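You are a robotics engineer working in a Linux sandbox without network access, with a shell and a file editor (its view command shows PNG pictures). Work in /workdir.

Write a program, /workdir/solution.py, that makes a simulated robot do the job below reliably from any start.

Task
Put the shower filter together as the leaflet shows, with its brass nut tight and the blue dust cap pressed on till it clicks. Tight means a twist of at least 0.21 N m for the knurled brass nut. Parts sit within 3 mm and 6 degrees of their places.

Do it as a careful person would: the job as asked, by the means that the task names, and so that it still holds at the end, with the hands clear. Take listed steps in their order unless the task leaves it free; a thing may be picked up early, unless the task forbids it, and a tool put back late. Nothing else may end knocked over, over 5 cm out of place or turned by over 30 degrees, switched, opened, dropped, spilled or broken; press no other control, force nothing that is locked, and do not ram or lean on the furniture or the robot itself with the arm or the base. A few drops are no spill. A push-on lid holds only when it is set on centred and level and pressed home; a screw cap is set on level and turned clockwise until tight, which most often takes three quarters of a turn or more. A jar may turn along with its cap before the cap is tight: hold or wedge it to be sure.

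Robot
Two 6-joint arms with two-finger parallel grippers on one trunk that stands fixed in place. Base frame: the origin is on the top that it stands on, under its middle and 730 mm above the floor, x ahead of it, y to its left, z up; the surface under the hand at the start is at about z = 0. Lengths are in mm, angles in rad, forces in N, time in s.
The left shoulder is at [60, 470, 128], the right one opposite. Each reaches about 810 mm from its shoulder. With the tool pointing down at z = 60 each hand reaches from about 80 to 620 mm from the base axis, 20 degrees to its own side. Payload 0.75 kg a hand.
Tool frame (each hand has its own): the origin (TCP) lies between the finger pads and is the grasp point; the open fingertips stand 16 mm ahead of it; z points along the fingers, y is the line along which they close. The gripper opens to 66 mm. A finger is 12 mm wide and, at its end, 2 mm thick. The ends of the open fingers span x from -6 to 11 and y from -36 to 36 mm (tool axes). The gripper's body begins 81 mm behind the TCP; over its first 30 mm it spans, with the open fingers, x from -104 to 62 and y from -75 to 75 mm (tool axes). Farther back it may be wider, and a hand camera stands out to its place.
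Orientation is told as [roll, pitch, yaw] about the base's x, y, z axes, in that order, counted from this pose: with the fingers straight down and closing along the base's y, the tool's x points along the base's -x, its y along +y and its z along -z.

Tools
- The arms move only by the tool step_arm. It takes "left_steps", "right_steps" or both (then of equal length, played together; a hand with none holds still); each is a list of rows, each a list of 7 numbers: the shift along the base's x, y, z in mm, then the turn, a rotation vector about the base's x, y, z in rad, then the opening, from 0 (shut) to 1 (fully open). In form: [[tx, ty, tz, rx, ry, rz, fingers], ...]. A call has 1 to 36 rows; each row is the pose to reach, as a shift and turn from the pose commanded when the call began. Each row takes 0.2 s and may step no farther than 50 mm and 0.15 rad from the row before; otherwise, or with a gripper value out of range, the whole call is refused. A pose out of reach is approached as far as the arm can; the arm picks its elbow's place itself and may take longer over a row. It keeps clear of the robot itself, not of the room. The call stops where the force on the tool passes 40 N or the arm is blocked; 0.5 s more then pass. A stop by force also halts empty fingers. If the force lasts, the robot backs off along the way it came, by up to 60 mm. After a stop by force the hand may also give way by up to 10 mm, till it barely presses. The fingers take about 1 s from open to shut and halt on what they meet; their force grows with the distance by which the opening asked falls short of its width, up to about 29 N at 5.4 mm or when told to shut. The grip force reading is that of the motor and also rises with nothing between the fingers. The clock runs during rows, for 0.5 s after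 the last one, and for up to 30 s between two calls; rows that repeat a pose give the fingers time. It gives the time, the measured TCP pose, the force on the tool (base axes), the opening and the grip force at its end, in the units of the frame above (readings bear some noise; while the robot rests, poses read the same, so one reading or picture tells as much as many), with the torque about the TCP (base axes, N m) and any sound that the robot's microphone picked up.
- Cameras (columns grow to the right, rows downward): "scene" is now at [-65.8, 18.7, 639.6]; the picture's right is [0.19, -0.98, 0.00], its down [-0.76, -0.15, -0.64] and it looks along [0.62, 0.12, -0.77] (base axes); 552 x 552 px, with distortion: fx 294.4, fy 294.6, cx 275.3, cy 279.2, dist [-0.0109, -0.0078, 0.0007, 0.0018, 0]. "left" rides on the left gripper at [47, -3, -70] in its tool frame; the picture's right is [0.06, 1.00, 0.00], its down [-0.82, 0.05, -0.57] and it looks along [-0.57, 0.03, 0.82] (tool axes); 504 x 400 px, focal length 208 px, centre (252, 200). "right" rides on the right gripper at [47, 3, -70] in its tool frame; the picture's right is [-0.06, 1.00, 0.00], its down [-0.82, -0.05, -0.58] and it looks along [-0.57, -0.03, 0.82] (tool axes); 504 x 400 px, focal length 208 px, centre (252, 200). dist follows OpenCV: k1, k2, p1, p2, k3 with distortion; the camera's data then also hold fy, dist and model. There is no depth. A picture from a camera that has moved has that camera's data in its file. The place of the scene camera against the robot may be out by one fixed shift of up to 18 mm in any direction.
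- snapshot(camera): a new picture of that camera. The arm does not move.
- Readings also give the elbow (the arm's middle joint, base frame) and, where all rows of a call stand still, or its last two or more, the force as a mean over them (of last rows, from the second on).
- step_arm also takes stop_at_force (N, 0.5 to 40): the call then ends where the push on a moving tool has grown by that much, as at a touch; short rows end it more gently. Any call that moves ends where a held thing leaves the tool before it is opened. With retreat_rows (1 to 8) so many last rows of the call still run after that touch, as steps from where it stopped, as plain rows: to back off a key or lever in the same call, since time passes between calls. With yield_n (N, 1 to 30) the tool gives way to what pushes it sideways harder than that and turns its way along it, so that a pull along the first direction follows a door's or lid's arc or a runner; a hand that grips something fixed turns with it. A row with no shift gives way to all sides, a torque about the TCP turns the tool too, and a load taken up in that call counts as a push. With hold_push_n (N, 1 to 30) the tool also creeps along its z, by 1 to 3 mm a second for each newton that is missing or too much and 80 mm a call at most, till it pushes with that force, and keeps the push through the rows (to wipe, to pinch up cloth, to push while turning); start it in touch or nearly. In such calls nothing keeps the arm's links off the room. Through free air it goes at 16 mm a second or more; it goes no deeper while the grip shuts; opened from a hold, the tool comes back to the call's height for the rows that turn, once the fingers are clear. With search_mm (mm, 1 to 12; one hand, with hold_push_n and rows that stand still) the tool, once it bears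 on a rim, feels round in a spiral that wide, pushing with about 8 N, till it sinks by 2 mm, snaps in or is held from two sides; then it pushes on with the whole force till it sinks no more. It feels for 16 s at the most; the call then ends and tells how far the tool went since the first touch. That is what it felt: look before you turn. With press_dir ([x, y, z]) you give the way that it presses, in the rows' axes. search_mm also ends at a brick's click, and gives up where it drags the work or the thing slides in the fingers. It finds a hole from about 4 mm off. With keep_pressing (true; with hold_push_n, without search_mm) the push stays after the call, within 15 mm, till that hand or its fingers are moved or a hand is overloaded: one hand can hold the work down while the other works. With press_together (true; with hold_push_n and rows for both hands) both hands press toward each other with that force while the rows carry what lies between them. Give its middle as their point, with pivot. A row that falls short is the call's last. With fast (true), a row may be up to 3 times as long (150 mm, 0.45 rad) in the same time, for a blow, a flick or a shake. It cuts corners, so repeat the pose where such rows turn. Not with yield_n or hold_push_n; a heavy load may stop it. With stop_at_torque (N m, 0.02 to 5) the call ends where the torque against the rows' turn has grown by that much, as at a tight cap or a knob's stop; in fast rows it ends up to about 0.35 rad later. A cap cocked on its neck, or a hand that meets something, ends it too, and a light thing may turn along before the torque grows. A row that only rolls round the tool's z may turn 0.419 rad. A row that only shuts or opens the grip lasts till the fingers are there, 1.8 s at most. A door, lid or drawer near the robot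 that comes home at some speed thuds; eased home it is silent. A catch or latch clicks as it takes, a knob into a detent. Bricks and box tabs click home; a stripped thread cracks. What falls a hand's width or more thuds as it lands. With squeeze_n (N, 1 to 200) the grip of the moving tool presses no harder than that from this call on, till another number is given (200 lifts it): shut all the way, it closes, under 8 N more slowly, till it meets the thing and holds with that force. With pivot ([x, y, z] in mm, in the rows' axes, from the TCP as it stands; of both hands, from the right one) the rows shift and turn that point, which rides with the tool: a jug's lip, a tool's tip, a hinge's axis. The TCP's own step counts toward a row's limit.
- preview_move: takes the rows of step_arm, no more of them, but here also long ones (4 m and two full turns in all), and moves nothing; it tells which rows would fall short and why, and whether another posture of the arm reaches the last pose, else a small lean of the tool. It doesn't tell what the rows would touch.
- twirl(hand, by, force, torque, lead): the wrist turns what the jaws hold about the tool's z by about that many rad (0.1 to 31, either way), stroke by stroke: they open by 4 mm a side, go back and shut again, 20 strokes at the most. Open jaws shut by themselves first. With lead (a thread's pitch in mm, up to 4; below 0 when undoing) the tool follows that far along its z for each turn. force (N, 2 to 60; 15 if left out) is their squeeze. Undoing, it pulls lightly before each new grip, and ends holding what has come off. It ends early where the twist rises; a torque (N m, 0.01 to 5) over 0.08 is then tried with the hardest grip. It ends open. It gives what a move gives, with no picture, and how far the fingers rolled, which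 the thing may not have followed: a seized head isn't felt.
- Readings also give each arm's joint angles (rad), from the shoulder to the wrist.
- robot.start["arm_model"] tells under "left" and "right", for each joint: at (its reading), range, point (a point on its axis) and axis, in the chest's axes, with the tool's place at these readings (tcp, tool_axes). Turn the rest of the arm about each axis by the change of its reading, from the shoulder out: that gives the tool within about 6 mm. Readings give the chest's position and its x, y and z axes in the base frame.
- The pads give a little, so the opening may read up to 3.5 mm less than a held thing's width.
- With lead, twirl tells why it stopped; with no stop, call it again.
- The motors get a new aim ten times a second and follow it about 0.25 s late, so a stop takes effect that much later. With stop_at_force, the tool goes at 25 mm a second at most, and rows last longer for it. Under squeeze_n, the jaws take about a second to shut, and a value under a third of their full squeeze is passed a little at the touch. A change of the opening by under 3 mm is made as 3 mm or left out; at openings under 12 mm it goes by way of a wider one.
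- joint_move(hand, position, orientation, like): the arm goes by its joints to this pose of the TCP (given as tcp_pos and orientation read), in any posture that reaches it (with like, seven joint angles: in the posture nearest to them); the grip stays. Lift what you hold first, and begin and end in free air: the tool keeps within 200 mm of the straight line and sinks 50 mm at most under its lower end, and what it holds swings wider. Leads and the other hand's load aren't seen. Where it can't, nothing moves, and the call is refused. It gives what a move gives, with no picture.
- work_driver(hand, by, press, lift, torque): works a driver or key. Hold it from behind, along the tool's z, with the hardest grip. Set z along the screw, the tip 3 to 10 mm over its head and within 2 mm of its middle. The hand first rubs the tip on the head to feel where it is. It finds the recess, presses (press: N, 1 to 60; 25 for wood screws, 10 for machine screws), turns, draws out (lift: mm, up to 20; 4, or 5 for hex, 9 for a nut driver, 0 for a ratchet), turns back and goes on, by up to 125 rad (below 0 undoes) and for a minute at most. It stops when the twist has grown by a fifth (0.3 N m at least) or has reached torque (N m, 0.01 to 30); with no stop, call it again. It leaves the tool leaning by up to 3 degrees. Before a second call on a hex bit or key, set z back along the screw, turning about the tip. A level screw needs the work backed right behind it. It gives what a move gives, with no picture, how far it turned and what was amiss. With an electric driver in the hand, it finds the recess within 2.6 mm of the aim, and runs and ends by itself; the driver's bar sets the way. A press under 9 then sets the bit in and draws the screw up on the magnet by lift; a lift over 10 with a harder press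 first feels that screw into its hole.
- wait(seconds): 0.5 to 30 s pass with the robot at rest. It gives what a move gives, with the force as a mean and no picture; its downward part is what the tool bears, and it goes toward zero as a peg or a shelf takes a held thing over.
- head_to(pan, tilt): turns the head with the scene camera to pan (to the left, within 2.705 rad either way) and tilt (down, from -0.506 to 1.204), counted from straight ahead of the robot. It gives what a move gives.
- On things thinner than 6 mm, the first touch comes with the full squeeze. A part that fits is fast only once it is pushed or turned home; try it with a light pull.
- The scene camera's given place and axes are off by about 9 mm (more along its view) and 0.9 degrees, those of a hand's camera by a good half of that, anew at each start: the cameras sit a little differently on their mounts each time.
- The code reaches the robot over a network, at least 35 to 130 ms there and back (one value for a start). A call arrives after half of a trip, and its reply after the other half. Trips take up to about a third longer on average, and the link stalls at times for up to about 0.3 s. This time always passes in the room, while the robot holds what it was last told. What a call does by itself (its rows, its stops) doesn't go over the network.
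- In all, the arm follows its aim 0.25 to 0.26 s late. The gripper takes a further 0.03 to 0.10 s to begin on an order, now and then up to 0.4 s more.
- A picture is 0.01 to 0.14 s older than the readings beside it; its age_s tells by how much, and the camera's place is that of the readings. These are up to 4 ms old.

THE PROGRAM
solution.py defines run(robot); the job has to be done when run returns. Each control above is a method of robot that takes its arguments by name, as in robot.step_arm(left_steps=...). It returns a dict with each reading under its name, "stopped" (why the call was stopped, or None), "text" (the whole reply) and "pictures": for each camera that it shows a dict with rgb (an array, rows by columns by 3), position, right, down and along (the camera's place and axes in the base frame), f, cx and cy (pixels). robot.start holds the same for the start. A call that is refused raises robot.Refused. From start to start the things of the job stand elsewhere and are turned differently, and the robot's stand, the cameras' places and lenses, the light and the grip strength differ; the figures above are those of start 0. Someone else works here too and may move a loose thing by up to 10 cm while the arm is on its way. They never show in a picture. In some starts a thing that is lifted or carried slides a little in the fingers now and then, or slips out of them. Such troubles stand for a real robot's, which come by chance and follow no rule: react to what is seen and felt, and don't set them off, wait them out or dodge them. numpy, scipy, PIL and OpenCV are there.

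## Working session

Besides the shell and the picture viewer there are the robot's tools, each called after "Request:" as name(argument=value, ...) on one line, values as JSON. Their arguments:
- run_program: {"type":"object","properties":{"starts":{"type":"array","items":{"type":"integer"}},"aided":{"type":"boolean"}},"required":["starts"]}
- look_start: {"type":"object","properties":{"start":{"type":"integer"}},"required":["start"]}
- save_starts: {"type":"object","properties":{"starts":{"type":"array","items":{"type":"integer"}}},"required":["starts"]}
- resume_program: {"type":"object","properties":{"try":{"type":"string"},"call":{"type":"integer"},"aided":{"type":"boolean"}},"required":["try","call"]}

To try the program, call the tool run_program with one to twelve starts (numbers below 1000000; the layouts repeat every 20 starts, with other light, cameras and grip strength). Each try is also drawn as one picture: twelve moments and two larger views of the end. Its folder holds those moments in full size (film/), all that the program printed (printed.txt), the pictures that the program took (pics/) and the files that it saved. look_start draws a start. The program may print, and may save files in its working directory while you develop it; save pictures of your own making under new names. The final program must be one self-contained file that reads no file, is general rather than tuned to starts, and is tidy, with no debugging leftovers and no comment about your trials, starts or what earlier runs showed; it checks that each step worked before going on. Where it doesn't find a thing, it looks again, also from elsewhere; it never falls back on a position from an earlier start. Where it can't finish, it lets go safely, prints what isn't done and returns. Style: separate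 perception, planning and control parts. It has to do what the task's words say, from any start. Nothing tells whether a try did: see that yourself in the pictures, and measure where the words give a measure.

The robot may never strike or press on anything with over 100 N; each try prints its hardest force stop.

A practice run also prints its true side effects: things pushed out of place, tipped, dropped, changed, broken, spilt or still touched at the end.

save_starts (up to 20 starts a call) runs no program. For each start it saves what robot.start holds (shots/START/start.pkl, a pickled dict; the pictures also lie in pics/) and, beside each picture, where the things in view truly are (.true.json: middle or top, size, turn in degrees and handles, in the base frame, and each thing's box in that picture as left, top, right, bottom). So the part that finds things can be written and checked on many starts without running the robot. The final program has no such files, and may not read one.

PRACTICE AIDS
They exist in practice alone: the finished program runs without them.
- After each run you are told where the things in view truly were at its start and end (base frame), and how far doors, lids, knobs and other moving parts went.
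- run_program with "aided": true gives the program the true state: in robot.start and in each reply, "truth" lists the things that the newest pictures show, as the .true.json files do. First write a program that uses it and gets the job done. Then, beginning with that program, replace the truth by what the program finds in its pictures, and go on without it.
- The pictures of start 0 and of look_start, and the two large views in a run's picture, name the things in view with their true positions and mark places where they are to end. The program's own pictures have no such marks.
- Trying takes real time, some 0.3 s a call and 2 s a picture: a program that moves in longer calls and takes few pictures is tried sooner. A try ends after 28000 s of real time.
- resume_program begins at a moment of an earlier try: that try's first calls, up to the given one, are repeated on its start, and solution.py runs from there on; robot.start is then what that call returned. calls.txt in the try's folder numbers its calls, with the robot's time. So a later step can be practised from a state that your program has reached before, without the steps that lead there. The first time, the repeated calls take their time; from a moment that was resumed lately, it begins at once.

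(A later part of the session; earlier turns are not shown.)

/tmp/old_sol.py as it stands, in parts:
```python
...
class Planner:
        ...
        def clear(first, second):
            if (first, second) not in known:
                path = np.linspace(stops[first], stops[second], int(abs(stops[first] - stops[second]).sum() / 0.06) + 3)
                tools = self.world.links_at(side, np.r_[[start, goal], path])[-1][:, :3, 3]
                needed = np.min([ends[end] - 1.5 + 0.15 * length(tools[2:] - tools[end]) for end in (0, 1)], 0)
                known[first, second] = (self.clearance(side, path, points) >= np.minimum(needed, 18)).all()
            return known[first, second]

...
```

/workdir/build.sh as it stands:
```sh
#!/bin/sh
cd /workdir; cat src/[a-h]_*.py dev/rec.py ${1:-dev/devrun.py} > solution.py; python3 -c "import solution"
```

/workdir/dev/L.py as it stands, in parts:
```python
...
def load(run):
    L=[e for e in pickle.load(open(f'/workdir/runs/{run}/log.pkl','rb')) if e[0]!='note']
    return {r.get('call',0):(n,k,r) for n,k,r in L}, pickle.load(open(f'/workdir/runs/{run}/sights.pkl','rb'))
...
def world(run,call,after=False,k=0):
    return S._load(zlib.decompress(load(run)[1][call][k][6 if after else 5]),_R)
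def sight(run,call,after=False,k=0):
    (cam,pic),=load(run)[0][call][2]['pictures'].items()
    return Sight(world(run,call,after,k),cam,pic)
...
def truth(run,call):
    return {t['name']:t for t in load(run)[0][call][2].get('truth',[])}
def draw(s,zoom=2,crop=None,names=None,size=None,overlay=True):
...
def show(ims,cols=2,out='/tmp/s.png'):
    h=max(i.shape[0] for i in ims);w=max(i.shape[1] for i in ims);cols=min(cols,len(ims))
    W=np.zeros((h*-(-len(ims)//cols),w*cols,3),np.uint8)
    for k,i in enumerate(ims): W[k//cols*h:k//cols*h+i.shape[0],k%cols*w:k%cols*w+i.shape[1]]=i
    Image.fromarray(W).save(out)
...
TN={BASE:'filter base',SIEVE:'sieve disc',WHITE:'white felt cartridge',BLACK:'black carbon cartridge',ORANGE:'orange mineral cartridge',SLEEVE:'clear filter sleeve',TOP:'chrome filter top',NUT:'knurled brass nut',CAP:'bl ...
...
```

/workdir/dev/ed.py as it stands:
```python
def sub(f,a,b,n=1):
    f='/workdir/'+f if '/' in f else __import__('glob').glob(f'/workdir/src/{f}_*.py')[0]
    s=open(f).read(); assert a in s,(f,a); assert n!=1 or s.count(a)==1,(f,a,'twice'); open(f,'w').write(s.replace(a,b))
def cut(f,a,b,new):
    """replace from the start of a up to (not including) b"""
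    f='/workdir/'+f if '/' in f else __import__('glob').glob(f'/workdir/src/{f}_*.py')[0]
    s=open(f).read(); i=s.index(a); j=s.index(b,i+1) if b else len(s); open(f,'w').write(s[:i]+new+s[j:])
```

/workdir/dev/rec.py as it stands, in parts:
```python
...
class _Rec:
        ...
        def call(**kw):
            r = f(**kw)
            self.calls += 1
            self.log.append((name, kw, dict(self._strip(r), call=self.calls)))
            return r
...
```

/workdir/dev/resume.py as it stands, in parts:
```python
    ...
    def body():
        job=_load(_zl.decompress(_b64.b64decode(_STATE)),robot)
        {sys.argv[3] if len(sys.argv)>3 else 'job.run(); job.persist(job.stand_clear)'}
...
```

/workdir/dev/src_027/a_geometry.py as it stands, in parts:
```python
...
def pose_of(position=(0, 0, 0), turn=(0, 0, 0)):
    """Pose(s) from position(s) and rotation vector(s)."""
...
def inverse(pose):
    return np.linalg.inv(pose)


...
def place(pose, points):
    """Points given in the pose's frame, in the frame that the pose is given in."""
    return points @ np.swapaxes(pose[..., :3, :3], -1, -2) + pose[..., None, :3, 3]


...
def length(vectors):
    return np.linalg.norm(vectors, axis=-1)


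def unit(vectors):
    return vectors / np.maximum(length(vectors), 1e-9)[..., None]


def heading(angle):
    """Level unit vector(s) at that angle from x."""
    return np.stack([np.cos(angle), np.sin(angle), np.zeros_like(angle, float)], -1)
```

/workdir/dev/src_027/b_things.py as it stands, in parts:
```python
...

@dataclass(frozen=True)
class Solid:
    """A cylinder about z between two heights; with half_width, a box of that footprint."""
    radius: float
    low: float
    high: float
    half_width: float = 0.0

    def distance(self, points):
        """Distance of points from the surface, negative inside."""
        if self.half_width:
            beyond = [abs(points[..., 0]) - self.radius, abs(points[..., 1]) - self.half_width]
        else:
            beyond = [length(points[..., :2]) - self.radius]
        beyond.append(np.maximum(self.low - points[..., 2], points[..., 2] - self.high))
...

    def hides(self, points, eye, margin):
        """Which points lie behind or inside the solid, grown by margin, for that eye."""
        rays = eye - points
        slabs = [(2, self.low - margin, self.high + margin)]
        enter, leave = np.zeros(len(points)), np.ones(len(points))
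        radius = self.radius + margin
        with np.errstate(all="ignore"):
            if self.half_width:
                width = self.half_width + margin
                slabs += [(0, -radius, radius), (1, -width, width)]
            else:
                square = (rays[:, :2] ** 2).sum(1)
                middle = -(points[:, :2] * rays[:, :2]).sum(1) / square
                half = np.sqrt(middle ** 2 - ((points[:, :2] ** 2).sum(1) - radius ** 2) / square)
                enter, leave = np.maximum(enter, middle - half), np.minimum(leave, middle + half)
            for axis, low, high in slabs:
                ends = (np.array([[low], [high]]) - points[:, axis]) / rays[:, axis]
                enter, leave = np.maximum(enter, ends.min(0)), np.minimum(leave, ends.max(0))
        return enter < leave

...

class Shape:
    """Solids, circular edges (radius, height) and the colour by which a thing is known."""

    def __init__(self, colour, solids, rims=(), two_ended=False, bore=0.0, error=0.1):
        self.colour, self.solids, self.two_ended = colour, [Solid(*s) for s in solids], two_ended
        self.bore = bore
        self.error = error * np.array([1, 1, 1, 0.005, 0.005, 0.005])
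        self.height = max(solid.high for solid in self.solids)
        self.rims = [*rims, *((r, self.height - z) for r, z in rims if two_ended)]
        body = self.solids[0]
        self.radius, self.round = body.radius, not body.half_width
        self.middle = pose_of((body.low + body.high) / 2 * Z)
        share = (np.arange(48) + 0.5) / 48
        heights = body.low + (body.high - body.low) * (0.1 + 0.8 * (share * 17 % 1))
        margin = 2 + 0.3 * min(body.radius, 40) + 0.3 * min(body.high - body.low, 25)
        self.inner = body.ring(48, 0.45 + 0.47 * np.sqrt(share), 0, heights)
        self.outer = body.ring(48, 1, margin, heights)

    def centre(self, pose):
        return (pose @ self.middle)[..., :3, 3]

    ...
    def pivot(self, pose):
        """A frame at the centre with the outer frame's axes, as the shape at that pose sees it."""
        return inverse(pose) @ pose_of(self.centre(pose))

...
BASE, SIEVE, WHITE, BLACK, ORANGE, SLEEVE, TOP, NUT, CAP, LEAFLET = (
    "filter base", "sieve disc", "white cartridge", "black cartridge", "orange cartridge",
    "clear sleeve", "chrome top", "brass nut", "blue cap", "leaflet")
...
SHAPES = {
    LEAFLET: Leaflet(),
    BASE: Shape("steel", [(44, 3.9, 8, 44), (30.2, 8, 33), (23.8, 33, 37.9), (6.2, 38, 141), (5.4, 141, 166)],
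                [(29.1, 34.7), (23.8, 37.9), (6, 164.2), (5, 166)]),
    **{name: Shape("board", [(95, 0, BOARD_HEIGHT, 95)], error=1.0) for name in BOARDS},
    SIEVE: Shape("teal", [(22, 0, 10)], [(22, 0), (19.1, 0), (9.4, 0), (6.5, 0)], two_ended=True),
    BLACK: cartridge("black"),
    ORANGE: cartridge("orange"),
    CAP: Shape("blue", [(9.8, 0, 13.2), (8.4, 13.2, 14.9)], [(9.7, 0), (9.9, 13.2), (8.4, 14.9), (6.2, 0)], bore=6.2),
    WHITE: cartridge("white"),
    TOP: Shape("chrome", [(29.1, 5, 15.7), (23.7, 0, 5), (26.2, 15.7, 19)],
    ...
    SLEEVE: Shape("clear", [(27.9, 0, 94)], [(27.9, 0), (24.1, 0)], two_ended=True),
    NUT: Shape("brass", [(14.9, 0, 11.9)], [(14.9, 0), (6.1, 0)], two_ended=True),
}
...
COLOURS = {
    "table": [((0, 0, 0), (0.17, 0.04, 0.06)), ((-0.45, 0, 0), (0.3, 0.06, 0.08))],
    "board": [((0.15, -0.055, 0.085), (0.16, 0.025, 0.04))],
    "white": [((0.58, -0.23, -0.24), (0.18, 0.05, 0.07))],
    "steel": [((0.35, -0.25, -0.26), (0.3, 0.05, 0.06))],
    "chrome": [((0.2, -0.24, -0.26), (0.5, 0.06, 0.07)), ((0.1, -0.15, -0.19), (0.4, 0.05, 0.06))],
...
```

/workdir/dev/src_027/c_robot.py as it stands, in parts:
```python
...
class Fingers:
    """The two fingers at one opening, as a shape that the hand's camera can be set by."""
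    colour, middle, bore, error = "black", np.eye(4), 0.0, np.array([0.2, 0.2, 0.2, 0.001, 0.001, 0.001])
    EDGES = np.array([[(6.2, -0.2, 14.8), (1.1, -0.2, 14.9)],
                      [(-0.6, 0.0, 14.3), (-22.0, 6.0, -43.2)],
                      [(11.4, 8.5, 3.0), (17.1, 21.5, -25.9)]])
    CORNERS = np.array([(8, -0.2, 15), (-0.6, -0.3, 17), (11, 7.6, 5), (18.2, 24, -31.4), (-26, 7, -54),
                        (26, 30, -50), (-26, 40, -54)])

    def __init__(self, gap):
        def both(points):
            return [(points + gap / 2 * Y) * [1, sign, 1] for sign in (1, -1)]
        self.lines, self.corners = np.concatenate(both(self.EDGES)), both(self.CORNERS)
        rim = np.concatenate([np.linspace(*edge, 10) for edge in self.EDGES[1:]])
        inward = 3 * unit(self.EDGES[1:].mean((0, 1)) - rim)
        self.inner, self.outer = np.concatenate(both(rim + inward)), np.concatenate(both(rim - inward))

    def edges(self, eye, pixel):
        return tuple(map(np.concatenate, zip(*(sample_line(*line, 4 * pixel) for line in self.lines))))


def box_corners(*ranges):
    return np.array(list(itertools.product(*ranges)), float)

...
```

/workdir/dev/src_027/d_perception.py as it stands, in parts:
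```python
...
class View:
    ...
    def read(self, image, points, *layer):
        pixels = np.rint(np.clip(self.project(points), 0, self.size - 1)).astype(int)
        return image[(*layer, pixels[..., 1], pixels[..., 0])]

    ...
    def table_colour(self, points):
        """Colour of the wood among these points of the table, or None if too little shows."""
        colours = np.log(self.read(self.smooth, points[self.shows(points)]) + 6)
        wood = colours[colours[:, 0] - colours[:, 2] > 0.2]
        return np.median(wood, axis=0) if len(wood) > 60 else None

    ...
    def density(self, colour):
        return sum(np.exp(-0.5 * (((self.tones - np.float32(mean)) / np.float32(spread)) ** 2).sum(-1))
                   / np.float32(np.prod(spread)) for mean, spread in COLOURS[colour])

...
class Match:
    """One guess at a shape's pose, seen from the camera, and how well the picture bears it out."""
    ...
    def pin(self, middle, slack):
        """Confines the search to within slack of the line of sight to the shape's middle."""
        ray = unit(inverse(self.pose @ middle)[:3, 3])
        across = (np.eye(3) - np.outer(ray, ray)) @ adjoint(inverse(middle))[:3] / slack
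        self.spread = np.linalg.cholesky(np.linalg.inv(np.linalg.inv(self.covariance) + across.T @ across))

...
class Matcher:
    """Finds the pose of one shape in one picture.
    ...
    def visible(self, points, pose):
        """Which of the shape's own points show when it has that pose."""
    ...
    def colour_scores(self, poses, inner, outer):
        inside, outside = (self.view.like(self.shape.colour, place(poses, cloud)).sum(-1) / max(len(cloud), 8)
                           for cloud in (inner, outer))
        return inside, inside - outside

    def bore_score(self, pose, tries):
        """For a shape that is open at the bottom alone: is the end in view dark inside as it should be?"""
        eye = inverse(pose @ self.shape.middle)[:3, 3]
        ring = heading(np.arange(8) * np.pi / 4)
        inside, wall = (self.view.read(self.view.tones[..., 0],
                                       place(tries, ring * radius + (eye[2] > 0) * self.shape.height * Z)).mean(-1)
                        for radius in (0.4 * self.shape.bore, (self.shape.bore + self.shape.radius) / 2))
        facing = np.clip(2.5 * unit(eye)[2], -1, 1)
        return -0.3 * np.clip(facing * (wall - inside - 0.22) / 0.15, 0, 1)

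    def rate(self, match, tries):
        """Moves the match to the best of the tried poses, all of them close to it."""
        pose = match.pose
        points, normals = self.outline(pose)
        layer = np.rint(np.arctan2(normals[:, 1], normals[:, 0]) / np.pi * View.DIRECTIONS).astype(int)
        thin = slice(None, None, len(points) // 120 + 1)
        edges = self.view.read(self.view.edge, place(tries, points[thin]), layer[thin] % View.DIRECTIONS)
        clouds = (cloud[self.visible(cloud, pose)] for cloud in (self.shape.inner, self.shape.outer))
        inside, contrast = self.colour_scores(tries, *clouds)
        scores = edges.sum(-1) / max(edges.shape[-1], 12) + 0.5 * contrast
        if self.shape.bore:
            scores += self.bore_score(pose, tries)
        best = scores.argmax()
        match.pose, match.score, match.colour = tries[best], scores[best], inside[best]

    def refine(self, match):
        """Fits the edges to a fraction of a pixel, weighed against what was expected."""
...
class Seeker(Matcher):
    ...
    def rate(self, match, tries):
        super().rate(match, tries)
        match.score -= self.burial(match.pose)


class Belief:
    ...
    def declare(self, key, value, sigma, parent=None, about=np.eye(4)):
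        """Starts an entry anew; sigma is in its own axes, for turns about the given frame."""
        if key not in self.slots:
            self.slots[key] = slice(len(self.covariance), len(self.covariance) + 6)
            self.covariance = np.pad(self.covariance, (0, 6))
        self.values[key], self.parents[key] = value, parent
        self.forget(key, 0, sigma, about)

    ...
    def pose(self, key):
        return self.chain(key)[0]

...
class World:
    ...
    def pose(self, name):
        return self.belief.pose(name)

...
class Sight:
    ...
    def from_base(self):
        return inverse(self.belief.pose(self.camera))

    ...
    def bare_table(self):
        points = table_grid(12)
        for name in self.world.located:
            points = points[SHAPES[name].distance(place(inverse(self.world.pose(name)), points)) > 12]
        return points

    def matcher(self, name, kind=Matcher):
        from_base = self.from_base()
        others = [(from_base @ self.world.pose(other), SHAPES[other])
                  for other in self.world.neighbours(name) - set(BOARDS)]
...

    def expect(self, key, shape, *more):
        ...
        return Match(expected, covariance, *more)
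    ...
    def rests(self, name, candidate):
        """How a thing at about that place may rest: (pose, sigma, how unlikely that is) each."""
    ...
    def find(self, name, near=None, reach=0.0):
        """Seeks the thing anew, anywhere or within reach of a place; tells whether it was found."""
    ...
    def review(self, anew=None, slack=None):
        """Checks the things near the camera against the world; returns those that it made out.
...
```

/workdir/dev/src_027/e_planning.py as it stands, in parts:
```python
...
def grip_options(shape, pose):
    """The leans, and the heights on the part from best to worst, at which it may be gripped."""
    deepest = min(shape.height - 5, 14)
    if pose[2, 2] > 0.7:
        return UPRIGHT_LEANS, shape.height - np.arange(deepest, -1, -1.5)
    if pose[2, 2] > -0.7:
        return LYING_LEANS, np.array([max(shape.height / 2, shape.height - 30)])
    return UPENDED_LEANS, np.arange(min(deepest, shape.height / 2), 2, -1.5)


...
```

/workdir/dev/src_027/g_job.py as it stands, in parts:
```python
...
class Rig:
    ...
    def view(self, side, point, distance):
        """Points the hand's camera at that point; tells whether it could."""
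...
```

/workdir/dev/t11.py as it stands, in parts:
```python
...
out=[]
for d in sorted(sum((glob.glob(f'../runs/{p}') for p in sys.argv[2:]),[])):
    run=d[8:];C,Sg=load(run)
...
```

View /tmp/s.png

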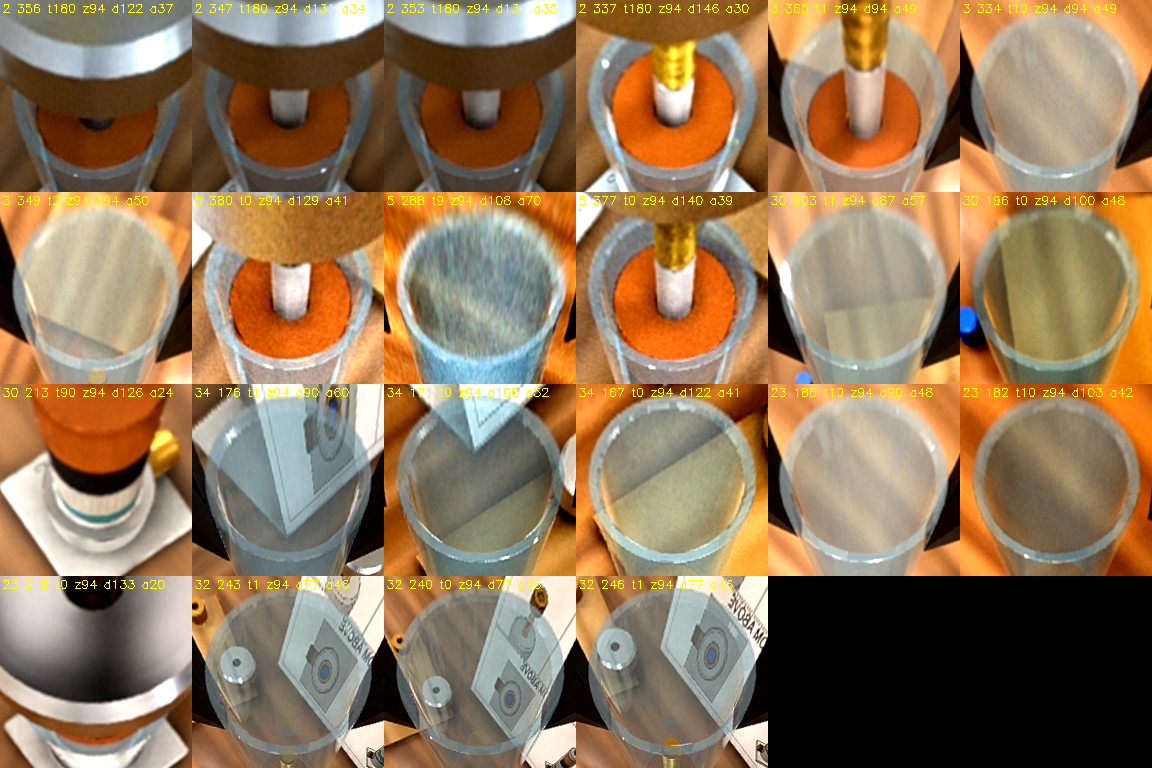

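```bash
cd /workdir/dev; cat > /tmp/a.py <<'E'
import pickle,numpy as np
from L import *
F=pickle.load(open('/tmp/f1.pkl','rb'))+pickle.load(open('/tmp/f2.pkl','rb'))
def under(f):
    if f['n']==CAP: return f['z']==0
    if f['n']==NUT and f['run']=='027_start37' and f['k']>400: return True
    if f['up']<0.6: return None
    if f['tilt'] is None: return True if f['n']==SIEVE else None
    return f['tilt']>130
def c(f,a,b): t=f['tones']; return np.median(length(t[::2,int(round(a/.2))]-t[::2,int(round(b/.2))]))
def stats(n,fn,title):
    print(title)
    for lo,hi in ((0,115),(115,150),(150,200),(200,260)):
        s=''
        for u in (False,True):
            v=[fn(f) for f in F if f['n']==n and under(f)==u and lo<f['d']<=hi and f['shows'][:,35].mean()>.7 and f['a']<65]
            s+=f" {'under' if u else 'top'} n{len(v)} {np.percentile(v,[0,2,50,98,100]) if v else ''}"
        print('  ',hi,s)
stats(SIEVE,lambda f:c(f,14,8),'sieve 14/8')
stats(SIEVE,lambda f:c(f,14,20.4),'sieve 14/20.4')
stats(CAP,lambda f:c(f,2.4,7.6),'cap')
stats(NUT,lambda f:c(f,7.0,8.4),'nut 7/8.4')
stats(NUT,lambda f:c(f,7.0,8.4)/(c(f,5.6,7.0)+.05),'nut ratio')
E
./py /tmp/a.py
```

```text
sieve 14/8
   115  top n223 [0.54 0.71 0.9  1.09 1.14] under n0 
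   150  top n39 [0.67 0.75 0.93 1.01 1.04] under n14 [0.06 0.06 0.08 0.12 0.12]
   200  top n1 [0.87 0.87 0.87 0.87 0.87] under n0 
   260  top n50 [0.48 0.5  0.7  0.85 0.85] under n13 [0.08 0.08 0.11 0.14 0.14]
sieve 14/20.4
   115  top n223 [0.64 0.77 1.   1.16 1.22] under n0 
   150  top n39 [0.68 0.69 0.87 0.99 1.  ] under n14 [0.04 0.04 0.06 0.1  0.1 ]
   200  top n1 [0.82 0.82 0.82 0.82 0.82] under n0 
   260  top n50 [0.37 0.39 0.62 0.82 0.82] under n13 [0.09 0.09 0.18 0.24 0.24]
cap
   115  top n117 [0.02 0.02 0.1  0.25 0.29] under n6 [1.07 1.07 1.28 1.49 1.49]
   150  top n28 [0.02 0.02 0.04 0.15 0.16] under n5 [0.93 0.94 1.06 1.2  1.2 ]
   200  top n4 [0.02 0.02 0.07 0.16 0.17] under n0 
   260  top n46 [0.02 0.03 0.05 0.21 0.21] under n3 [1.01 1.01 1.04 1.14 1.14]
nut 7/8.4
   115  top n188 [0.08 0.09 0.14 0.28 0.39] under n15 [0.3  0.32 0.65 0.81 0.82]
   150  top n30 [0.09 0.09 0.15 0.22 0.24] under n0 
   200  top n2 [0.13 0.13 0.14 0.14 0.14] under n0 
   260  top n62 [0.05 0.06 0.12 0.2  0.22] under n0 
nut ratio
   115  top n188 [0.06 0.07 0.14 0.62 1.  ] under n15 [0.33 0.41 1.26 2.73 3.22]
   150  top n30 [0.07 0.08 0.11 0.24 0.31] under n0 
   200  top n2 [0.1  0.11 0.12 0.13 0.14] under n0 
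   260  top n62 [0.07 0.1  0.16 0.25 0.26] under n0 
```

```bash
cd /workdir/dev; cp -r ../src src_028pre; cat > /tmp/e.py <<'E'
from ed import *
sub('b','''class Shape:
    """Solids, circular edges (radius, height) and the colour by which a thing is known."""

    def __init__(self, colour, solids, rims=(), two_ended=False, bore=0.0, error=0.1):
        self.colour, self.solids, self.two_ended = colour, [Solid(*s) for s in solids], two_ended
        self.bore = bore
''','''@dataclass(frozen=True)
class Mark:
    """What tells a part's ends apart: at one end alone, the tones at two radii differ by more than contrast."""
    on_top: bool
    radii: tuple
    contrast: float


class Shape:
    """Solids, circular edges (radius, height) and the colour by which a thing is known."""

    def __init__(self, colour, solids, rims=(), two_ended=False, mark=None, error=0.1):
        self.colour, self.solids, self.two_ended, self.mark = colour, [Solid(*s) for s in solids], two_ended, mark
''')
sub('b','''        heights = body.low + (body.high - body.low) * (0.1 + 0.8 * (share * 17 % 1))
        margin = 2 + 0.3 * min(body.radius, 40) + 0.3 * min(body.high - body.low, 25)
        self.inner = body.ring(48, 0.45 + 0.47 * np.sqrt(share), 0, heights)
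        self.outer = body.ring(48, 1, margin, heights)
''','''        middle, depth, levels = self.middle[2, 3], body.high - body.low, share * 17 % 1 - 0.5
        margin = 2 + 0.3 * min(body.radius, 40) + 0.3 * min(depth, 25)
        self.inner = body.ring(48, 0.45 + 0.47 * np.sqrt(share), 0, middle + 0.8 * depth * levels)
        self.outer = body.ring(48, 1, margin, middle + (depth + margin * self.round) * levels)
''')
sub('b','''    def hides(self, points, eye, margin):
        return np.any(''','''    def surround(self, eye):
        """The outer points that the eye sees beside the shape, neither before nor behind it."""
        return self.outer[~self.hides(2 * self.outer - eye, eye, 1.5)]

    def hides(self, points, eye, margin):
        return np.any(''')
sub('b','''    SIEVE: Shape("teal", [(22, 0, 10)], [(22, 0), (19.1, 0), (9.4, 0), (6.5, 0)], two_ended=True),''',
'''    SIEVE: Shape("teal", [(22, 0, 10)], [(22, 10), (19.1, 10), (9.4, 10), (6.5, 10), (22, 0), (6.5, 0)],
                 mark=Mark(True, (8, 14), 0.3)),''')
sub('b','''(8.4, 14.9), (6.2, 0)], bore=6.2),''','''(8.4, 14.9), (6.2, 0)],
               mark=Mark(False, (2.4, 7.6), 0.55)),''')
sub('b','''    NUT: Shape("brass", [(14.9, 0, 11.9)], [(14.9, 0), (6.1, 0)], two_ended=True),''',
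'''    NUT: Shape("brass", [(14.9, 0, 11.9)], [(14.9, 11.9), (6.1, 11.9), (14.9, 0), (7.3, 0)],
               mark=Mark(False, (7, 8.4), 0.33)),''')
sub('c','''colour, middle, bore, error = "black", np.eye(4), 0.0,''','''colour, middle, mark, error = "black", np.eye(4), None,''')
sub('c','''for line in self.lines))))
''','''for line in self.lines))))

    def surround(self, eye):
        return self.outer
''')
cut('d','    def bore_score(','    def rate(self, match, tries):\n        """Moves','''    def end_score(self, pose, tries):
        """Marks down the poses at which the end in view looks like the other end."""
        mark, eye = self.shape.mark, inverse(pose @ self.shape.middle)[:3, 3]
        ring, face = heading(np.arange(12) * np.pi / 6), (eye[2] > 0) * self.shape.height * Z
        first, second = (self.view.read(self.view.tones, place(tries, radius * ring + face)) for radius in mark.radii)
        excess = np.median(length(first - second), axis=-1) / mark.contrast - 1
        facing_mark = np.clip(2.5 * unit(eye)[2], -1, 1) * (1 if mark.on_top else -1)
        return -0.3 * np.clip(-1.5 * facing_mark * excess, 0, abs(facing_mark))

''')
sub('d','''        clouds = (cloud[self.visible(cloud, pose)] for cloud in (self.shape.inner, self.shape.outer))
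        inside, contrast = self.colour_scores(tries, *clouds)
''','''        clouds = self.shape.inner, self.shape.surround(inverse(pose)[:3, 3])
        inside, contrast = self.colour_scores(tries, *(cloud[self.visible(cloud, pose)] for cloud in clouds))
''')
sub('d','''        if self.shape.bore:
            scores += self.bore_score(pose, tries)''','''        if self.shape.mark:
            scores += self.end_score(pose, tries)''')
sub('e','np.arange(min(deepest, shape.height / 2), 2, -1.5)','np.arange(min(deepest, shape.height / 2), 0, -1.5)')
E
./py /tmp/e.py; cd ..; ./build.sh; cd dev; cat > t9.py <<'E'
# redo every recorded search; compare place and tilt with the truth
from st import *
import glob
rec=[]
best=Matcher.best
def spy(self,matches):
    m=best(self,matches)
    if isinstance(self,Seeker): rec.append((self.shape,m.worth,m.colour,m.support))
    return m
Matcher.best=spy
out=[]
runs=[d[8:] for p in sys.argv[1].split(',') for d in sorted(glob.glob(f'../runs/{p}'))][int(sys.argv[2])::2]
only=[getattr(S,n) for n in sys.argv[3:]] or TN
for run in runs:
    C,Sg=load(run)
    for k in sorted(Sg):
        for i,e in enumerate(Sg[k]):
            name=e[2][0] if e[1] in('find','review') and e[2] else None
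            if name not in only: continue
            s=sight(run,k,False,i);rec.clear();old=world(run,k,1,i)
            if e[1]=='find': r=s.find(name)
            else: r=name in s.review(*e[2])
            T=truth(run,k).get(TN[name]);q=[x[1:] for x in rec if x[0] is SHAPES[name]]
            def f(w,ok):
                if not ok: return None
                t=np.degrees(np.arccos(np.clip(w.pose(name)[2,2],-1,1)))
                return (round(length((w.centre(name)-T['centre'])[:2])) if T else -1, round(t), w.pose(name)[:3,2].round(1))
            out.append((run,k,e[0],name,T and T['tilt'],f(old,name in old.located),f(s.world,r),round(length(s.world.centre(name)-s.world.pose(e[0])[:3,3])) if r else 0,*(np.round(q[-1],2) if q else (0,0,0))))
pickle.dump(out,open(f'/tmp/t9_{sys.argv[2]}.pkl','wb'))
E
cat > t10.py <<'E'
from L import *
O=sorted(pickle.load(open('/tmp/t9_0.pkl','rb'))+pickle.load(open('/tmp/t9_1.pkl','rb')),key=lambda o:o[:2])
def bad(o,x):
    if x is None: return 'none'
    if x[0]>30: return 'far'
    if o[2]=='scene' or o[4] is None: return ''
    e=abs(x[1]-o[4])
    if SHAPES[o[3]].two_ended: e=min(e,abs(180-x[1]-o[4]))
    return 'tilt' if e>(25 if o[7]>170 else 12) else ''
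import collections
print(collections.Counter((bad(o,o[5]),bad(o,o[6])) for o in O))
for o in O:
    if bad(o,o[6]) and (len(sys.argv)>1 or bad(o,o[6])!=bad(o,o[5]) or bad(o,o[6])=='tilt'): print(o[0][1:3],o[0][9:],o[1],o[2][0],o[3],'true',o[4],'old',o[5] and o[5][:2],'new',o[6] and o[6][:2],*o[7:])
for cam in (1,0):
  for n in sorted({o[3] for o in O}):
    v=np.array([o[8:] for o in O if o[3]==n and (o[2]=='scene')==cam and not bad(o,o[6])])
    if len(v): print('scene' if cam else 'hand',n,len(v),'min',v.min(0),'median',np.median(v,0).round(2))
E
time (./py t9.py '027_*,025_*,023_*' 0 & ./py t9.py '027_*,025_*,023_*' 1; wait); ./py t10.py
```

```text
Counter({('', ''): 905, ('none', 'none'): 92, ('far', 'far'): 24, ('tilt', ''): 12, ('far', 'none'): 8, ('none', 'far'): 8, ('far', ''): 6, ('tilt', 'tilt'): 6, ('', 'far'): 1})
23 12 116 l orange cartridge true 0 old (58, 88) new None 0 0.83 0.0 0.74
25 20 16 r clear sleeve true 10 old (224, 72) new None 0 0.51 0.8 0.69
25 30 3 s clear sleeve true 0 old (23, 0) new (687, 91) 1178 1.44 0.91 0.84
25 30 210 l clear sleeve true 90 old (234, 0) new None 0 0.49 0.66 0.3
25 30 213 l clear sleeve true 90 old (241, 0) new None 0 0.64 0.73 0.3
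25 30 218 l clear sleeve true 90 old (239, 1) new None 0 0.57 0.67 0.44
25 30 221 l clear sleeve true 90 old (223, 85) new None 0 0.46 0.52 0.26
25 33 24 l sieve disc true 0 old (110, 94) new None 0 0.94 0.0 0.84
25 34 183 l clear sleeve true 90 old (296, 92) new None 0 0.67 0.84 0.46
27 20 47 l sieve disc true 90 old None new (316, 140) 447 0.99 0.82 0.89
27 20 68 r sieve disc true 90 old None new (837, 90) 128 1.09 0.91 0.57
27 20 96 r sieve disc true 90 old None new (459, 102) 133 1.07 0.08 0.84
27 24 7 l sieve disc true 15 old None new (144, 179) 221 1.05 0.2 0.8
27 24 23 l sieve disc true 15 old None new (142, 177) 225 1.05 0.14 0.77
27 24 28 l sieve disc true 15 old None new (142, 178) 220 1.06 0.14 0.78
27 24 33 l sieve disc true 15 old None new (142, 179) 225 1.06 0.13 0.76
27 24 37 l sieve disc true 15 old None new (142, 178) 218 1.05 0.14 0.74
27 27 341 r chrome top true 180 old (7, 0) new (7, 0) 111 1.33 0.94 0.65
27 30 558 r blue cap true 90 old (11, 0) new (11, 0) 210 1.18 0.88 0.5
27 30 567 r blue cap true 90 old (9, 2) new (9, 6) 216 1.09 0.87 0.39
27 30 576 r blue cap true 90 old (10, 0) new (9, 1) 215 1.18 0.85 0.46
27 30 630 r blue cap true 90 old (9, 0) new (9, 0) 132 1.05 0.88 0.37
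27 36 239 r clear sleeve true 0 old (22, 23) new (22, 21) 147 1.03 0.88 0.74
scene black cartridge 41 min [1.   0.74 0.47] median [1.57 0.96 0.94]
scene blue cap 37 min [1.09 0.78 0.73] median [1.45 0.85 0.87]
scene brass nut 37 min [0.9  0.56 0.74] median [1.42 0.88 0.89]
scene chrome top 39 min [1.14 0.8  0.56] median [1.48 0.99 0.71]
scene clear sleeve 36 min [1.15 0.83 0.71] median [1.25 1.   0.78]
scene filter base 36 min [1.08 0.87 0.68] median [1.33 0.91 0.85]
scene orange cartridge 43 min [1.16 0.89 0.67] median [1.48 0.93 0.88]
scene sieve disc 40 min [1.05 0.74 0.54] median [1.3  0.97 0.65]
scene white cartridge 36 min [1.42 0.89 0.8 ] median [1.65 0.97 0.91]
hand black cartridge 81 min [1.25 0.93 0.61] median [1.55 0.97 0.88]
hand blue cap 80 min [1.01 0.39 0.45] median [1.45 0.92 0.74]
hand brass nut 55 min [0.72 0.24 0.61] median [1.42 0.9  0.85]
hand chrome top 64 min [1.01 0.02 0.56] median [1.54 0.99 0.84]
hand clear sleeve 68 min [0.94 0.31 0.5 ] median [1.3  0.98 0.82]
hand orange cartridge 63 min [1.13 0.36 0.5 ] median [1.52 0.96 0.84]
hand sieve disc 105 min [1.26 0.   0.71] median [1.62 0.96 0.89]
hand white cartridge 62 min [1.46 0.46 0.8 ] median [1.68 0.97 0.88]
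real	9m13.435s
user	17m51.584s
sys	0m6.990s
```

```bash
cd /workdir/dev; cat > vw.py <<'E'
# vw.py run:call[:zoom] ... redo the search and draw it
from st import *
ims=[]
for a in sys.argv[1:]:
    run,k,*z=a.split(':'); run='0'+run.replace('_','_start'); k=int(k)
    Sg=load(run)[1]
    i=[i for i,e in enumerate(Sg[k]) if e[2] and e[2][0] in TN and (len(z)<2 or e[2][0]==getattr(S,z[1]))][0]; e=Sg[k][i]; n=e[2][0]
    s=sight(run,k,False,i); r=s.find(n) if e[1]=='find' else n in s.review(*e[2]); w=s.world
    d=length(w.centre(n)-w.pose(s.camera)[:3,3]); h=int(s.view.focal*SHAPES[n].radius*float(z[0] if z else 2.5)/d)
    im=cv2.resize(draw(s,zoom=4,crop=(w.centre(n),h),names=[n]),(280,280),interpolation=cv2.INTER_AREA)
    cv2.putText(im,f"{a} {r} {w.centre(n).round()}",(2,12),0,0.4,(255,255,0),1); ims.append(im)
show(ims,4)
E
./py vw.py 27_24:7:4 27_24:23:4 27_20:47:4 27_20:68:4 27_20:96:4 25_30:3:5:SLEEVE 27_27:341:1.6 27_30:630:1.8 27_20:57:2 27_20:61:2 27_20:65:2 27_36:239:3; sed -n 24,45p ../runs/027_start20/trace.txt; sed -n 1,36p ../runs/027_start24/trace.txt | grep -n "sieve\|TROU" | head -20
```

```text
[37] TROUBLE the sieve disc slipped out of the left hand
[38] > mount sieve disc
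[38] > fetch sieve disc
[51] > study sieve disc right
[54]    study True
[57] TROUBLE the sieve disc lies otherwise than it seemed
[57] > mount sieve disc
[57] > fetch sieve disc
[61] TROUBLE the sieve disc lies otherwise than it seemed
[61] > mount sieve disc
[61] > fetch sieve disc
[65] TROUBLE the sieve disc lies otherwise than it seemed
[65] > mount sieve disc
[65] > fetch sieve disc
[68] TROUBLE the sieve disc doesn't show where it was
[68] > mount sieve disc
[68] > fetch sieve disc
[77] > study sieve disc right
[80]    study True
[80] TROUBLE neither hand can take the sieve disc where it is
[80] > mount sieve disc
[80] > fetch sieve disc
3:[5] > study sieve disc left
15:[18] > mount sieve disc
16:[18] > fetch sieve disc
17:[21] > study sieve disc left
19:[23] > study sieve disc right
21:[26] > study sieve disc left
23:[28] > study sieve disc right
25:[31] > study sieve disc left
27:[33] > study sieve disc right
29:[35] > study sieve disc left
31:[37] > study sieve disc right
33:[39] > study sieve disc left
36:[53] > thread sieve disc left
```

View /tmp/s.png

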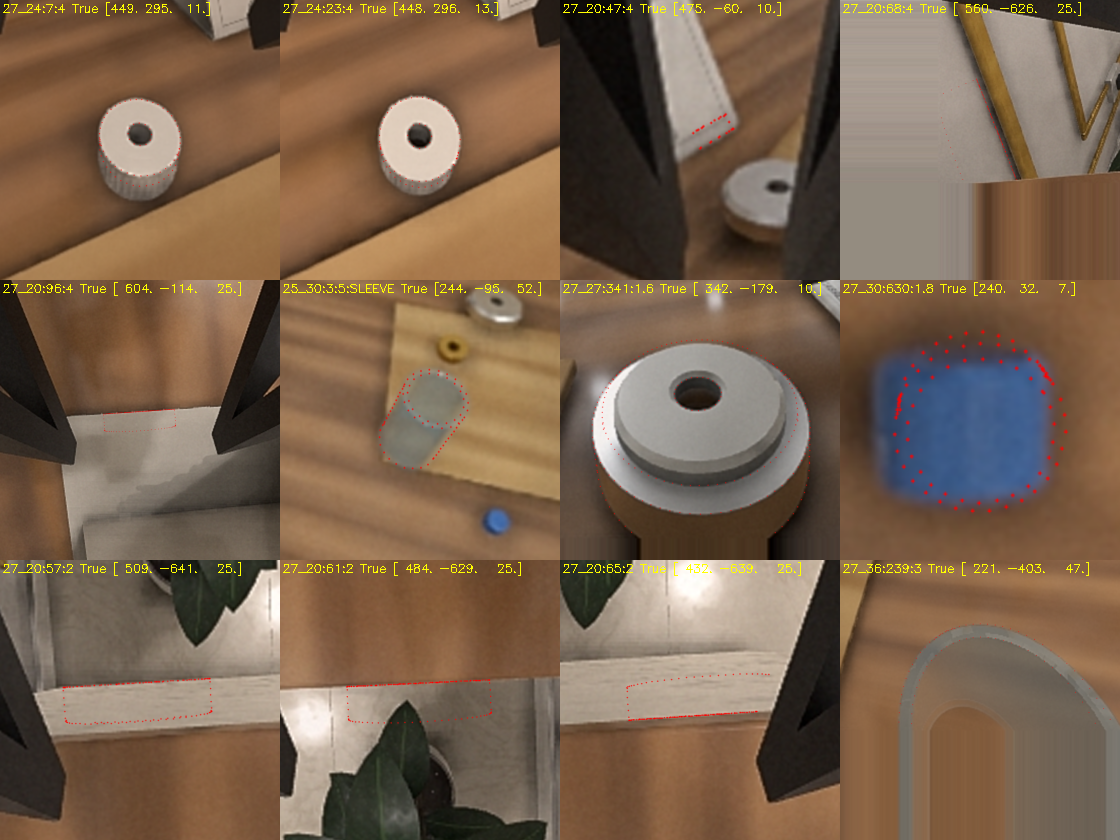

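```bash
cd /workdir/dev; cat > hy.py <<'E'
# hy.py NAME run:call ... best fit of each kind of rest
from st import *
ims=[]; N=getattr(S,sys.argv[1])
for a in sys.argv[2:]:
    run,k=a.split(':'); run='0'+run.replace('_','_start'); k=int(k); out=[]
    for kind in (1,0,-1):
        s=sight(run,k,after=True); w=s.world; shape=SHAPES[N]; seeker=s.matcher(N,Seeker); ms=[]
        for rep in range(3):
          for pose,sigma,unl in s.rests(N,w.pose(N)):
            if round(pose[2,2])!=kind: continue
            s.belief.declare("guess", pose, sigma, about=shape.pivot(pose))
            ms.append(s.expect('guess',shape,unl,(pose,sigma))); ms[-1].pin(shape.middle,np.clip(0.25*shape.radius,3,10))
        if not ms: continue
        m=seeker.best(ms)
        P=w.pose(s.camera)@m.pose
        con=seeker.colour_scores(m.pose[None],shape.inner,shape.surround(inverse(m.pose)[:3,3]))[1][0]
        es=seeker.end_score(m.pose,m.pose[None])[0] if shape.mark else 0
        out.append(f"{kind}: w{m.worth:.2f} edge{m.score-con/2-es:.2f} con{con:.2f} sup{m.support:.2f} sur{m.surprise:.1f} end{es:.2f}")
        w.belief.values[N]=P; d=length(m.pose[:3,3])
        ims.append(cv2.resize(draw(s,zoom=4,crop=(w.centre(N),int(208*shape.radius*1.6/d)),names=[N]),(200,200),interpolation=cv2.INTER_AREA))
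    print(a,*out,sep=' | ')
show(ims,6)
E
./py hy.py CAP 27_30:558 27_30:567 27_30:576 27_30:630 27_30:561 27_30:614; ./py hy.py TOP 27_27:341; cat > /tmp/a.py <<'E'
from st import *
import glob
COLOURS['grey']=[((0.1,-0.24,-0.25),(0.6,0.05,0.06))]
O=sorted(pickle.load(open('/tmp/t9_0.pkl','rb'))+pickle.load(open('/tmp/t9_1.pkl','rb')),key=lambda o:o[:2])
res={}
sh=SHAPES[SIEVE]; share=(np.arange(48)+.5)/48
for o in O:
    if o[3]!=SIEVE or not o[5] or o[5][0]>30: continue
    run,k=o[:2]; Sg=load(run)[1]; i=[i for i,e in enumerate(Sg[k]) if e[2] and e[2][0]==SIEVE][0]
    s=sight(run,k,True,i); v=s.view; pose=s.from_base()@s.world.pose(SIEVE)
    own=v.density('teal'); ch=own/(own+v.wood+v.density('grey')+5)
    res.setdefault('scene' if o[2]=='scene' else 'far' if o[7]>170 else 'near',[]).append([v.read(ch,place(pose,c)).mean() for c in (sh.inner,)]+[np.median(v.read(v.tones[...,1],place(pose,sh.inner)))])
for k,v in res.items(): print(k,len(v),np.percentile(v,[0,5,50,100],axis=0).T)
E
./py /tmp/a.py
```

```text
27_30:558 | 1: w1.19 edge0.49 con0.88 sup0.51 sur0.0 end-0.00 | 0: w1.07 edge0.42 con0.89 sup0.58 sur1.8 end-0.00 | -1: w0.85 edge0.37 con0.81 sup0.45 sur0.1 end-0.12
27_30:567 | 1: w1.12 edge0.48 con0.86 sup0.42 sur0.1 end-0.00 | 0: w1.04 edge0.39 con0.93 sup0.49 sur0.6 end-0.00 | -1: w0.75 edge0.35 con0.67 sup0.44 sur0.2 end-0.12
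27_30:576 | 1: w1.18 edge0.53 con0.85 sup0.46 sur0.1 end-0.00 | 0: w1.20 edge0.48 con0.93 sup0.68 sur0.7 end-0.03 | -1: w0.74 edge0.48 con0.82 sup0.36 sur0.0 end-0.30
27_30:630 | 1: w1.05 edge0.42 con0.87 sup0.39 sur0.1 end-0.00 | 0: w1.12 edge0.46 con0.93 sup0.61 sur0.8 end-0.06 | -1: w0.68 edge0.25 con0.64 sup0.49 sur0.2 end-0.11
27_30:561 | 1: w1.01 edge0.42 con0.87 sup0.31 sur0.1 end-0.00 | 0: w1.11 edge0.46 con0.93 sup0.59 sur1.3 end-0.04 | -1: w0.59 edge0.35 con0.86 sup0.29 sur0.1 end-0.30
27_30:614 | 1: w1.08 edge0.46 con0.87 sup0.39 sur0.1 end-0.00 | 0: w1.11 edge0.38 con0.91 sup0.65 sur0.3 end-0.00 | -1: w0.69 edge0.32 con0.76 sup0.34 sur0.1 end-0.14
27_27:341 | 1: w1.39 edge0.59 con0.92 sup0.71 sur1.2 end0.00 | 0: w0.77 edge0.37 con0.55 sup0.53 sur3.0 end0.00 | -1: w1.35 edge0.65 con0.89 sup0.58 sur0.8 end0.00
scene 38 [[ 0.84  0.89  0.96  0.98]
 [-1.07 -0.66 -0.48 -0.41]]
far 53 [[ 0.42  0.52  0.64  0.92]
 [-1.33 -1.29 -0.31 -0.24]]
near 52 [[ 0.    0.33  0.53  0.92]
 [-1.34 -1.29 -0.27 -0.08]]
```

View /tmp/s.png

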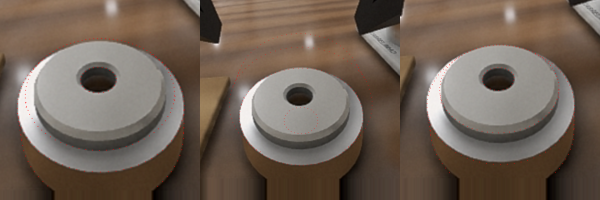

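```bash
cd /workdir/dev; cat > /tmp/a.py <<'E'
from st import *
run='027_start27'; C,Sg=load(run)
ks=[k for k in Sg if Sg[k][0][0]!='scene' and truth(run,k).get(TN[TOP],{}).get('tilt',0)>60]
print([(k,truth(run,k)[TN[TOP]]['tilt']) for k in ks])
data=[]
for k in ks:
    s=sight(run,k,after=True); w=s.world; shape=SHAPES[TOP]
    if TOP not in w.located or length(w.centre(TOP)-w.pose(s.camera)[:3,3])>240: continue
    pose=w.pose(TOP)
    if truth(run,k)[TN[TOP]]['tilt']>150 and pose[2,2]>0: pose=pose@pose_of(19*Z,np.pi*X)
    if (inverse(pose)@w.pose(s.camera))[2,3]>0: continue
    data.append((k,s,s.from_base()@pose))
def ev(solids,rims):
    sh=Shape('chrome',solids,rims); out=[]
    for k,s,p in data:
        m=Match(p,np.diag([2,2,2,.04,.04,.01])**2); M=Matcher(s.view,sh)
        for _ in range(3): M.refine(m)
        out.append(m.support)
    return np.array(out)
print([d[0] for d in data])
top=[(29.1, 4.9), (29.1, 15.8), (26.1, 19), (6.5, 19)]
print('old',ev([(29.1, 5, 15.7), (23.7, 0, 5), (26.2, 15.7, 19)],top+[(23.7,0),(6.5,0)]))
for r0,r1,z1,rb in ((22,23.7,1.6,7.7),(22.3,23.7,1.4,7.7),(21.7,23.7,2,7.7),(22,23.4,1.6,7.7),(22,24,1.6,7.7),(22,23.7,1.6,7.4),(22,23.7,1.6,8)):
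    print(r0,r1,z1,rb,ev([(29.1, 5, 15.7), (r1, z1, 5), (r0,0,z1),(26.2, 15.7, 19)],top+[(r1,z1),(r0,0),(rb,0)]),ev([(29.1, 5, 15.7), (r1, z1, 5), (r0,0,z1),(26.2, 15.7, 19)],top+[(r1,z1),(r0,0),(rb,0),(r1,4.9)]).mean().round(2))
E
./py /tmp/a.py
```

```text
[(338, 180), (341, 180), (344, 180), (347, 180), (351, 180), (355, 180), (357, 90), (362, 90), (366, 90), (369, 90), (374, 90)]
[338, 341, 344, 347, 351, 355, 357, 362]
old [0.82 0.67 0.79 0.62 0.7  0.68 0.65 0.76]
22 23.7 1.6 7.7 [0.74 0.84 0.82 0.82 0.85 0.87 0.85 0.89] 0.83
22.3 23.7 1.4 7.7 [0.74 0.78 0.83 0.8  0.83 0.86 0.81 0.88] 0.79
21.7 23.7 2 7.7 [0.73 0.73 0.78 0.73 0.75 0.77 0.81 0.83] 0.77
22 23.4 1.6 7.7 [0.74 0.89 0.77 0.87 0.9  0.91 0.87 0.89] 0.85
22 24 1.6 7.7 [0.71 0.78 0.78 0.76 0.79 0.84 0.81 0.87] 0.76
22 23.7 1.6 7.4 [0.76 0.82 0.79 0.81 0.82 0.86 0.85 0.89] 0.82
22 23.7 1.6 8 [0.73 0.83 0.83 0.81 0.84 0.87 0.86 0.89] 0.83
```

```bash
cd /workdir/dev; cat > /tmp/a.py <<'E'
from L import *
O=sorted(pickle.load(open('/tmp/t9_0.pkl','rb'))+pickle.load(open('/tmp/t9_1.pkl','rb')),key=lambda o:o[:2])
for o in O:
    if o[6] and (o[9]<0.4 or o[8]<1.05) or (o[6] and o[6][0]>30): print(o[0][1:3]+'_'+o[0][9:]+':'+str(o[1]),o[2][0],o[3].split()[0],o[6][:2],*o[7:],'GHOST'*(o[6][0]>30))
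E
./py /tmp/a.py
```

```text
23_12:3 s brass (31, 1) 835 1.35 0.88 0.85 GHOST
23_12:119 l orange (9, 0) 160 1.13 0.36 0.84 
23_18:3 s white (31, 3) 784 1.66 0.98 0.92 GHOST
23_18:3 s chrome (32, 2) 785 1.43 0.99 0.68 GHOST
23_18:3 s clear (31, 9) 827 1.24 1.0 0.8 GHOST
23_7:9 r brass (10, 2) 223 0.87 0.56 0.88 
23_7:405 r chrome (11, 0) 135 1.01 0.02 0.8 
23_7:445 r brass (12, 0) 135 0.72 0.24 0.8 
25_28:167 r clear (3, 9) 141 0.94 0.77 0.5 
25_30:3 s clear (687, 91) 1178 1.44 0.91 0.84 GHOST
25_30:14 r clear (10, 0) 206 1.09 0.33 0.88 
25_39:3 s sieve (31, 1) 768 1.41 0.98 0.62 GHOST
25_39:3 s clear (31, 2) 798 1.26 0.99 0.78 GHOST
27_20:47 l sieve (316, 140) 447 0.99 0.82 0.89 GHOST
27_20:51 l sieve (797, 90) 924 1.17 0.79 0.9 GHOST
27_20:54 r sieve (798, 98) 214 1.27 0.82 0.85 GHOST
27_20:57 r sieve (840, 92) 134 1.04 0.72 0.85 GHOST
27_20:61 r sieve (829, 94) 130 1.14 0.79 0.87 GHOST
27_20:65 r sieve (828, 80) 132 1.19 0.68 0.89 GHOST
27_20:68 r sieve (837, 90) 128 1.09 0.91 0.57 GHOST
27_20:77 l sieve (320, 141) 451 0.93 0.79 0.93 GHOST
27_20:80 r sieve (377, 103) 232 1.22 0.83 0.92 GHOST
27_20:89 l sieve (316, 141) 448 1.06 0.81 0.99 GHOST
27_20:92 r sieve (392, 104) 242 1.15 0.82 0.85 GHOST
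27_20:96 r sieve (459, 102) 133 1.07 0.08 0.84 GHOST
27_20:105 l sieve (319, 93) 443 0.87 0.61 0.62 GHOST
27_20:108 r sieve (402, 106) 237 1.18 0.79 0.86 GHOST
27_21:18 r chrome (7, 12) 215 1.1 0.13 0.89 
27_21:113 s black (7, 4) 706 1.0 0.74 0.47 
27_21:224 r clear (6, 0) 142 1.04 0.66 0.75 
27_21:319 r chrome (84, 76) 149 0.8 0.59 0.57 GHOST
27_24:3 s white (423, 10) 803 1.25 0.97 0.53 GHOST
27_24:3 s chrome (274, 2) 919 0.88 0.98 0.6 GHOST
27_24:7 l sieve (144, 179) 221 1.05 0.2 0.8 GHOST
27_24:16 r white (436, 100) 213 0.9 0.97 0.35 GHOST
27_24:23 l sieve (142, 177) 225 1.05 0.14 0.77 GHOST
27_24:26 s sieve (146, 3) 880 1.1 0.64 0.7 GHOST
27_24:28 l sieve (142, 178) 220 1.06 0.14 0.78 GHOST
27_24:31 s sieve (129, 4) 916 1.04 0.76 0.62 GHOST
27_24:33 l sieve (142, 179) 225 1.06 0.13 0.76 GHOST
27_24:35 l sieve (141, 177) 318 1.06 0.27 0.82 GHOST
27_24:37 l sieve (142, 178) 218 1.05 0.14 0.74 GHOST
27_25:174 s black (10, 2) 861 1.01 0.98 0.47 
27_27:366 r chrome (10, 102) 130 1.02 0.97 0.56 
27_30:14 r clear (10, 1) 208 1.06 0.31 0.84 
27_30:561 r blue (9, 87) 138 1.01 0.92 0.45 
27_30:605 l blue (9, 90) 136 1.02 0.89 0.6 
27_36:148 s black (2, 11) 685 1.01 0.8 0.48 
27_36:239 r clear (22, 21) 147 1.03 0.88 0.74 
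27_37:401 s brass (2, 1) 758 0.9 0.56 0.74 
27_37:406 r brass (3, 91) 108 0.81 0.36 0.61 
27_38:43 l sieve (5, 0) 146 1.26 0.0 0.88 
27_38:753 l blue (4, 90) 119 1.09 0.39 0.87 
```

```bash
cd /workdir/dev; cat > /tmp/a.py <<'E'
from st import *
ims=[]
for run,k in (('023_start7',405),('027_start38',43),('027_start21',18),('023_start7',445),('027_start37',406),('027_start21',319)):
    s=sight(run,k,after=False); 
    t=s.view.table_colour(place(s.from_base(),s.bare_table()))
    im=cv2.resize(draw(s,zoom=1,overlay=False),(378,300)); cv2.putText(im,f"{run} {k} {None if t is None else np.exp(t).round()} {np.exp(world(run,k).table_colours[s.camera]).round()}",(2,12),0,0.38,(255,255,0),1); ims.append(im)
show(ims,3)
E
./py /tmp/a.py
```

```text
(no output)
```

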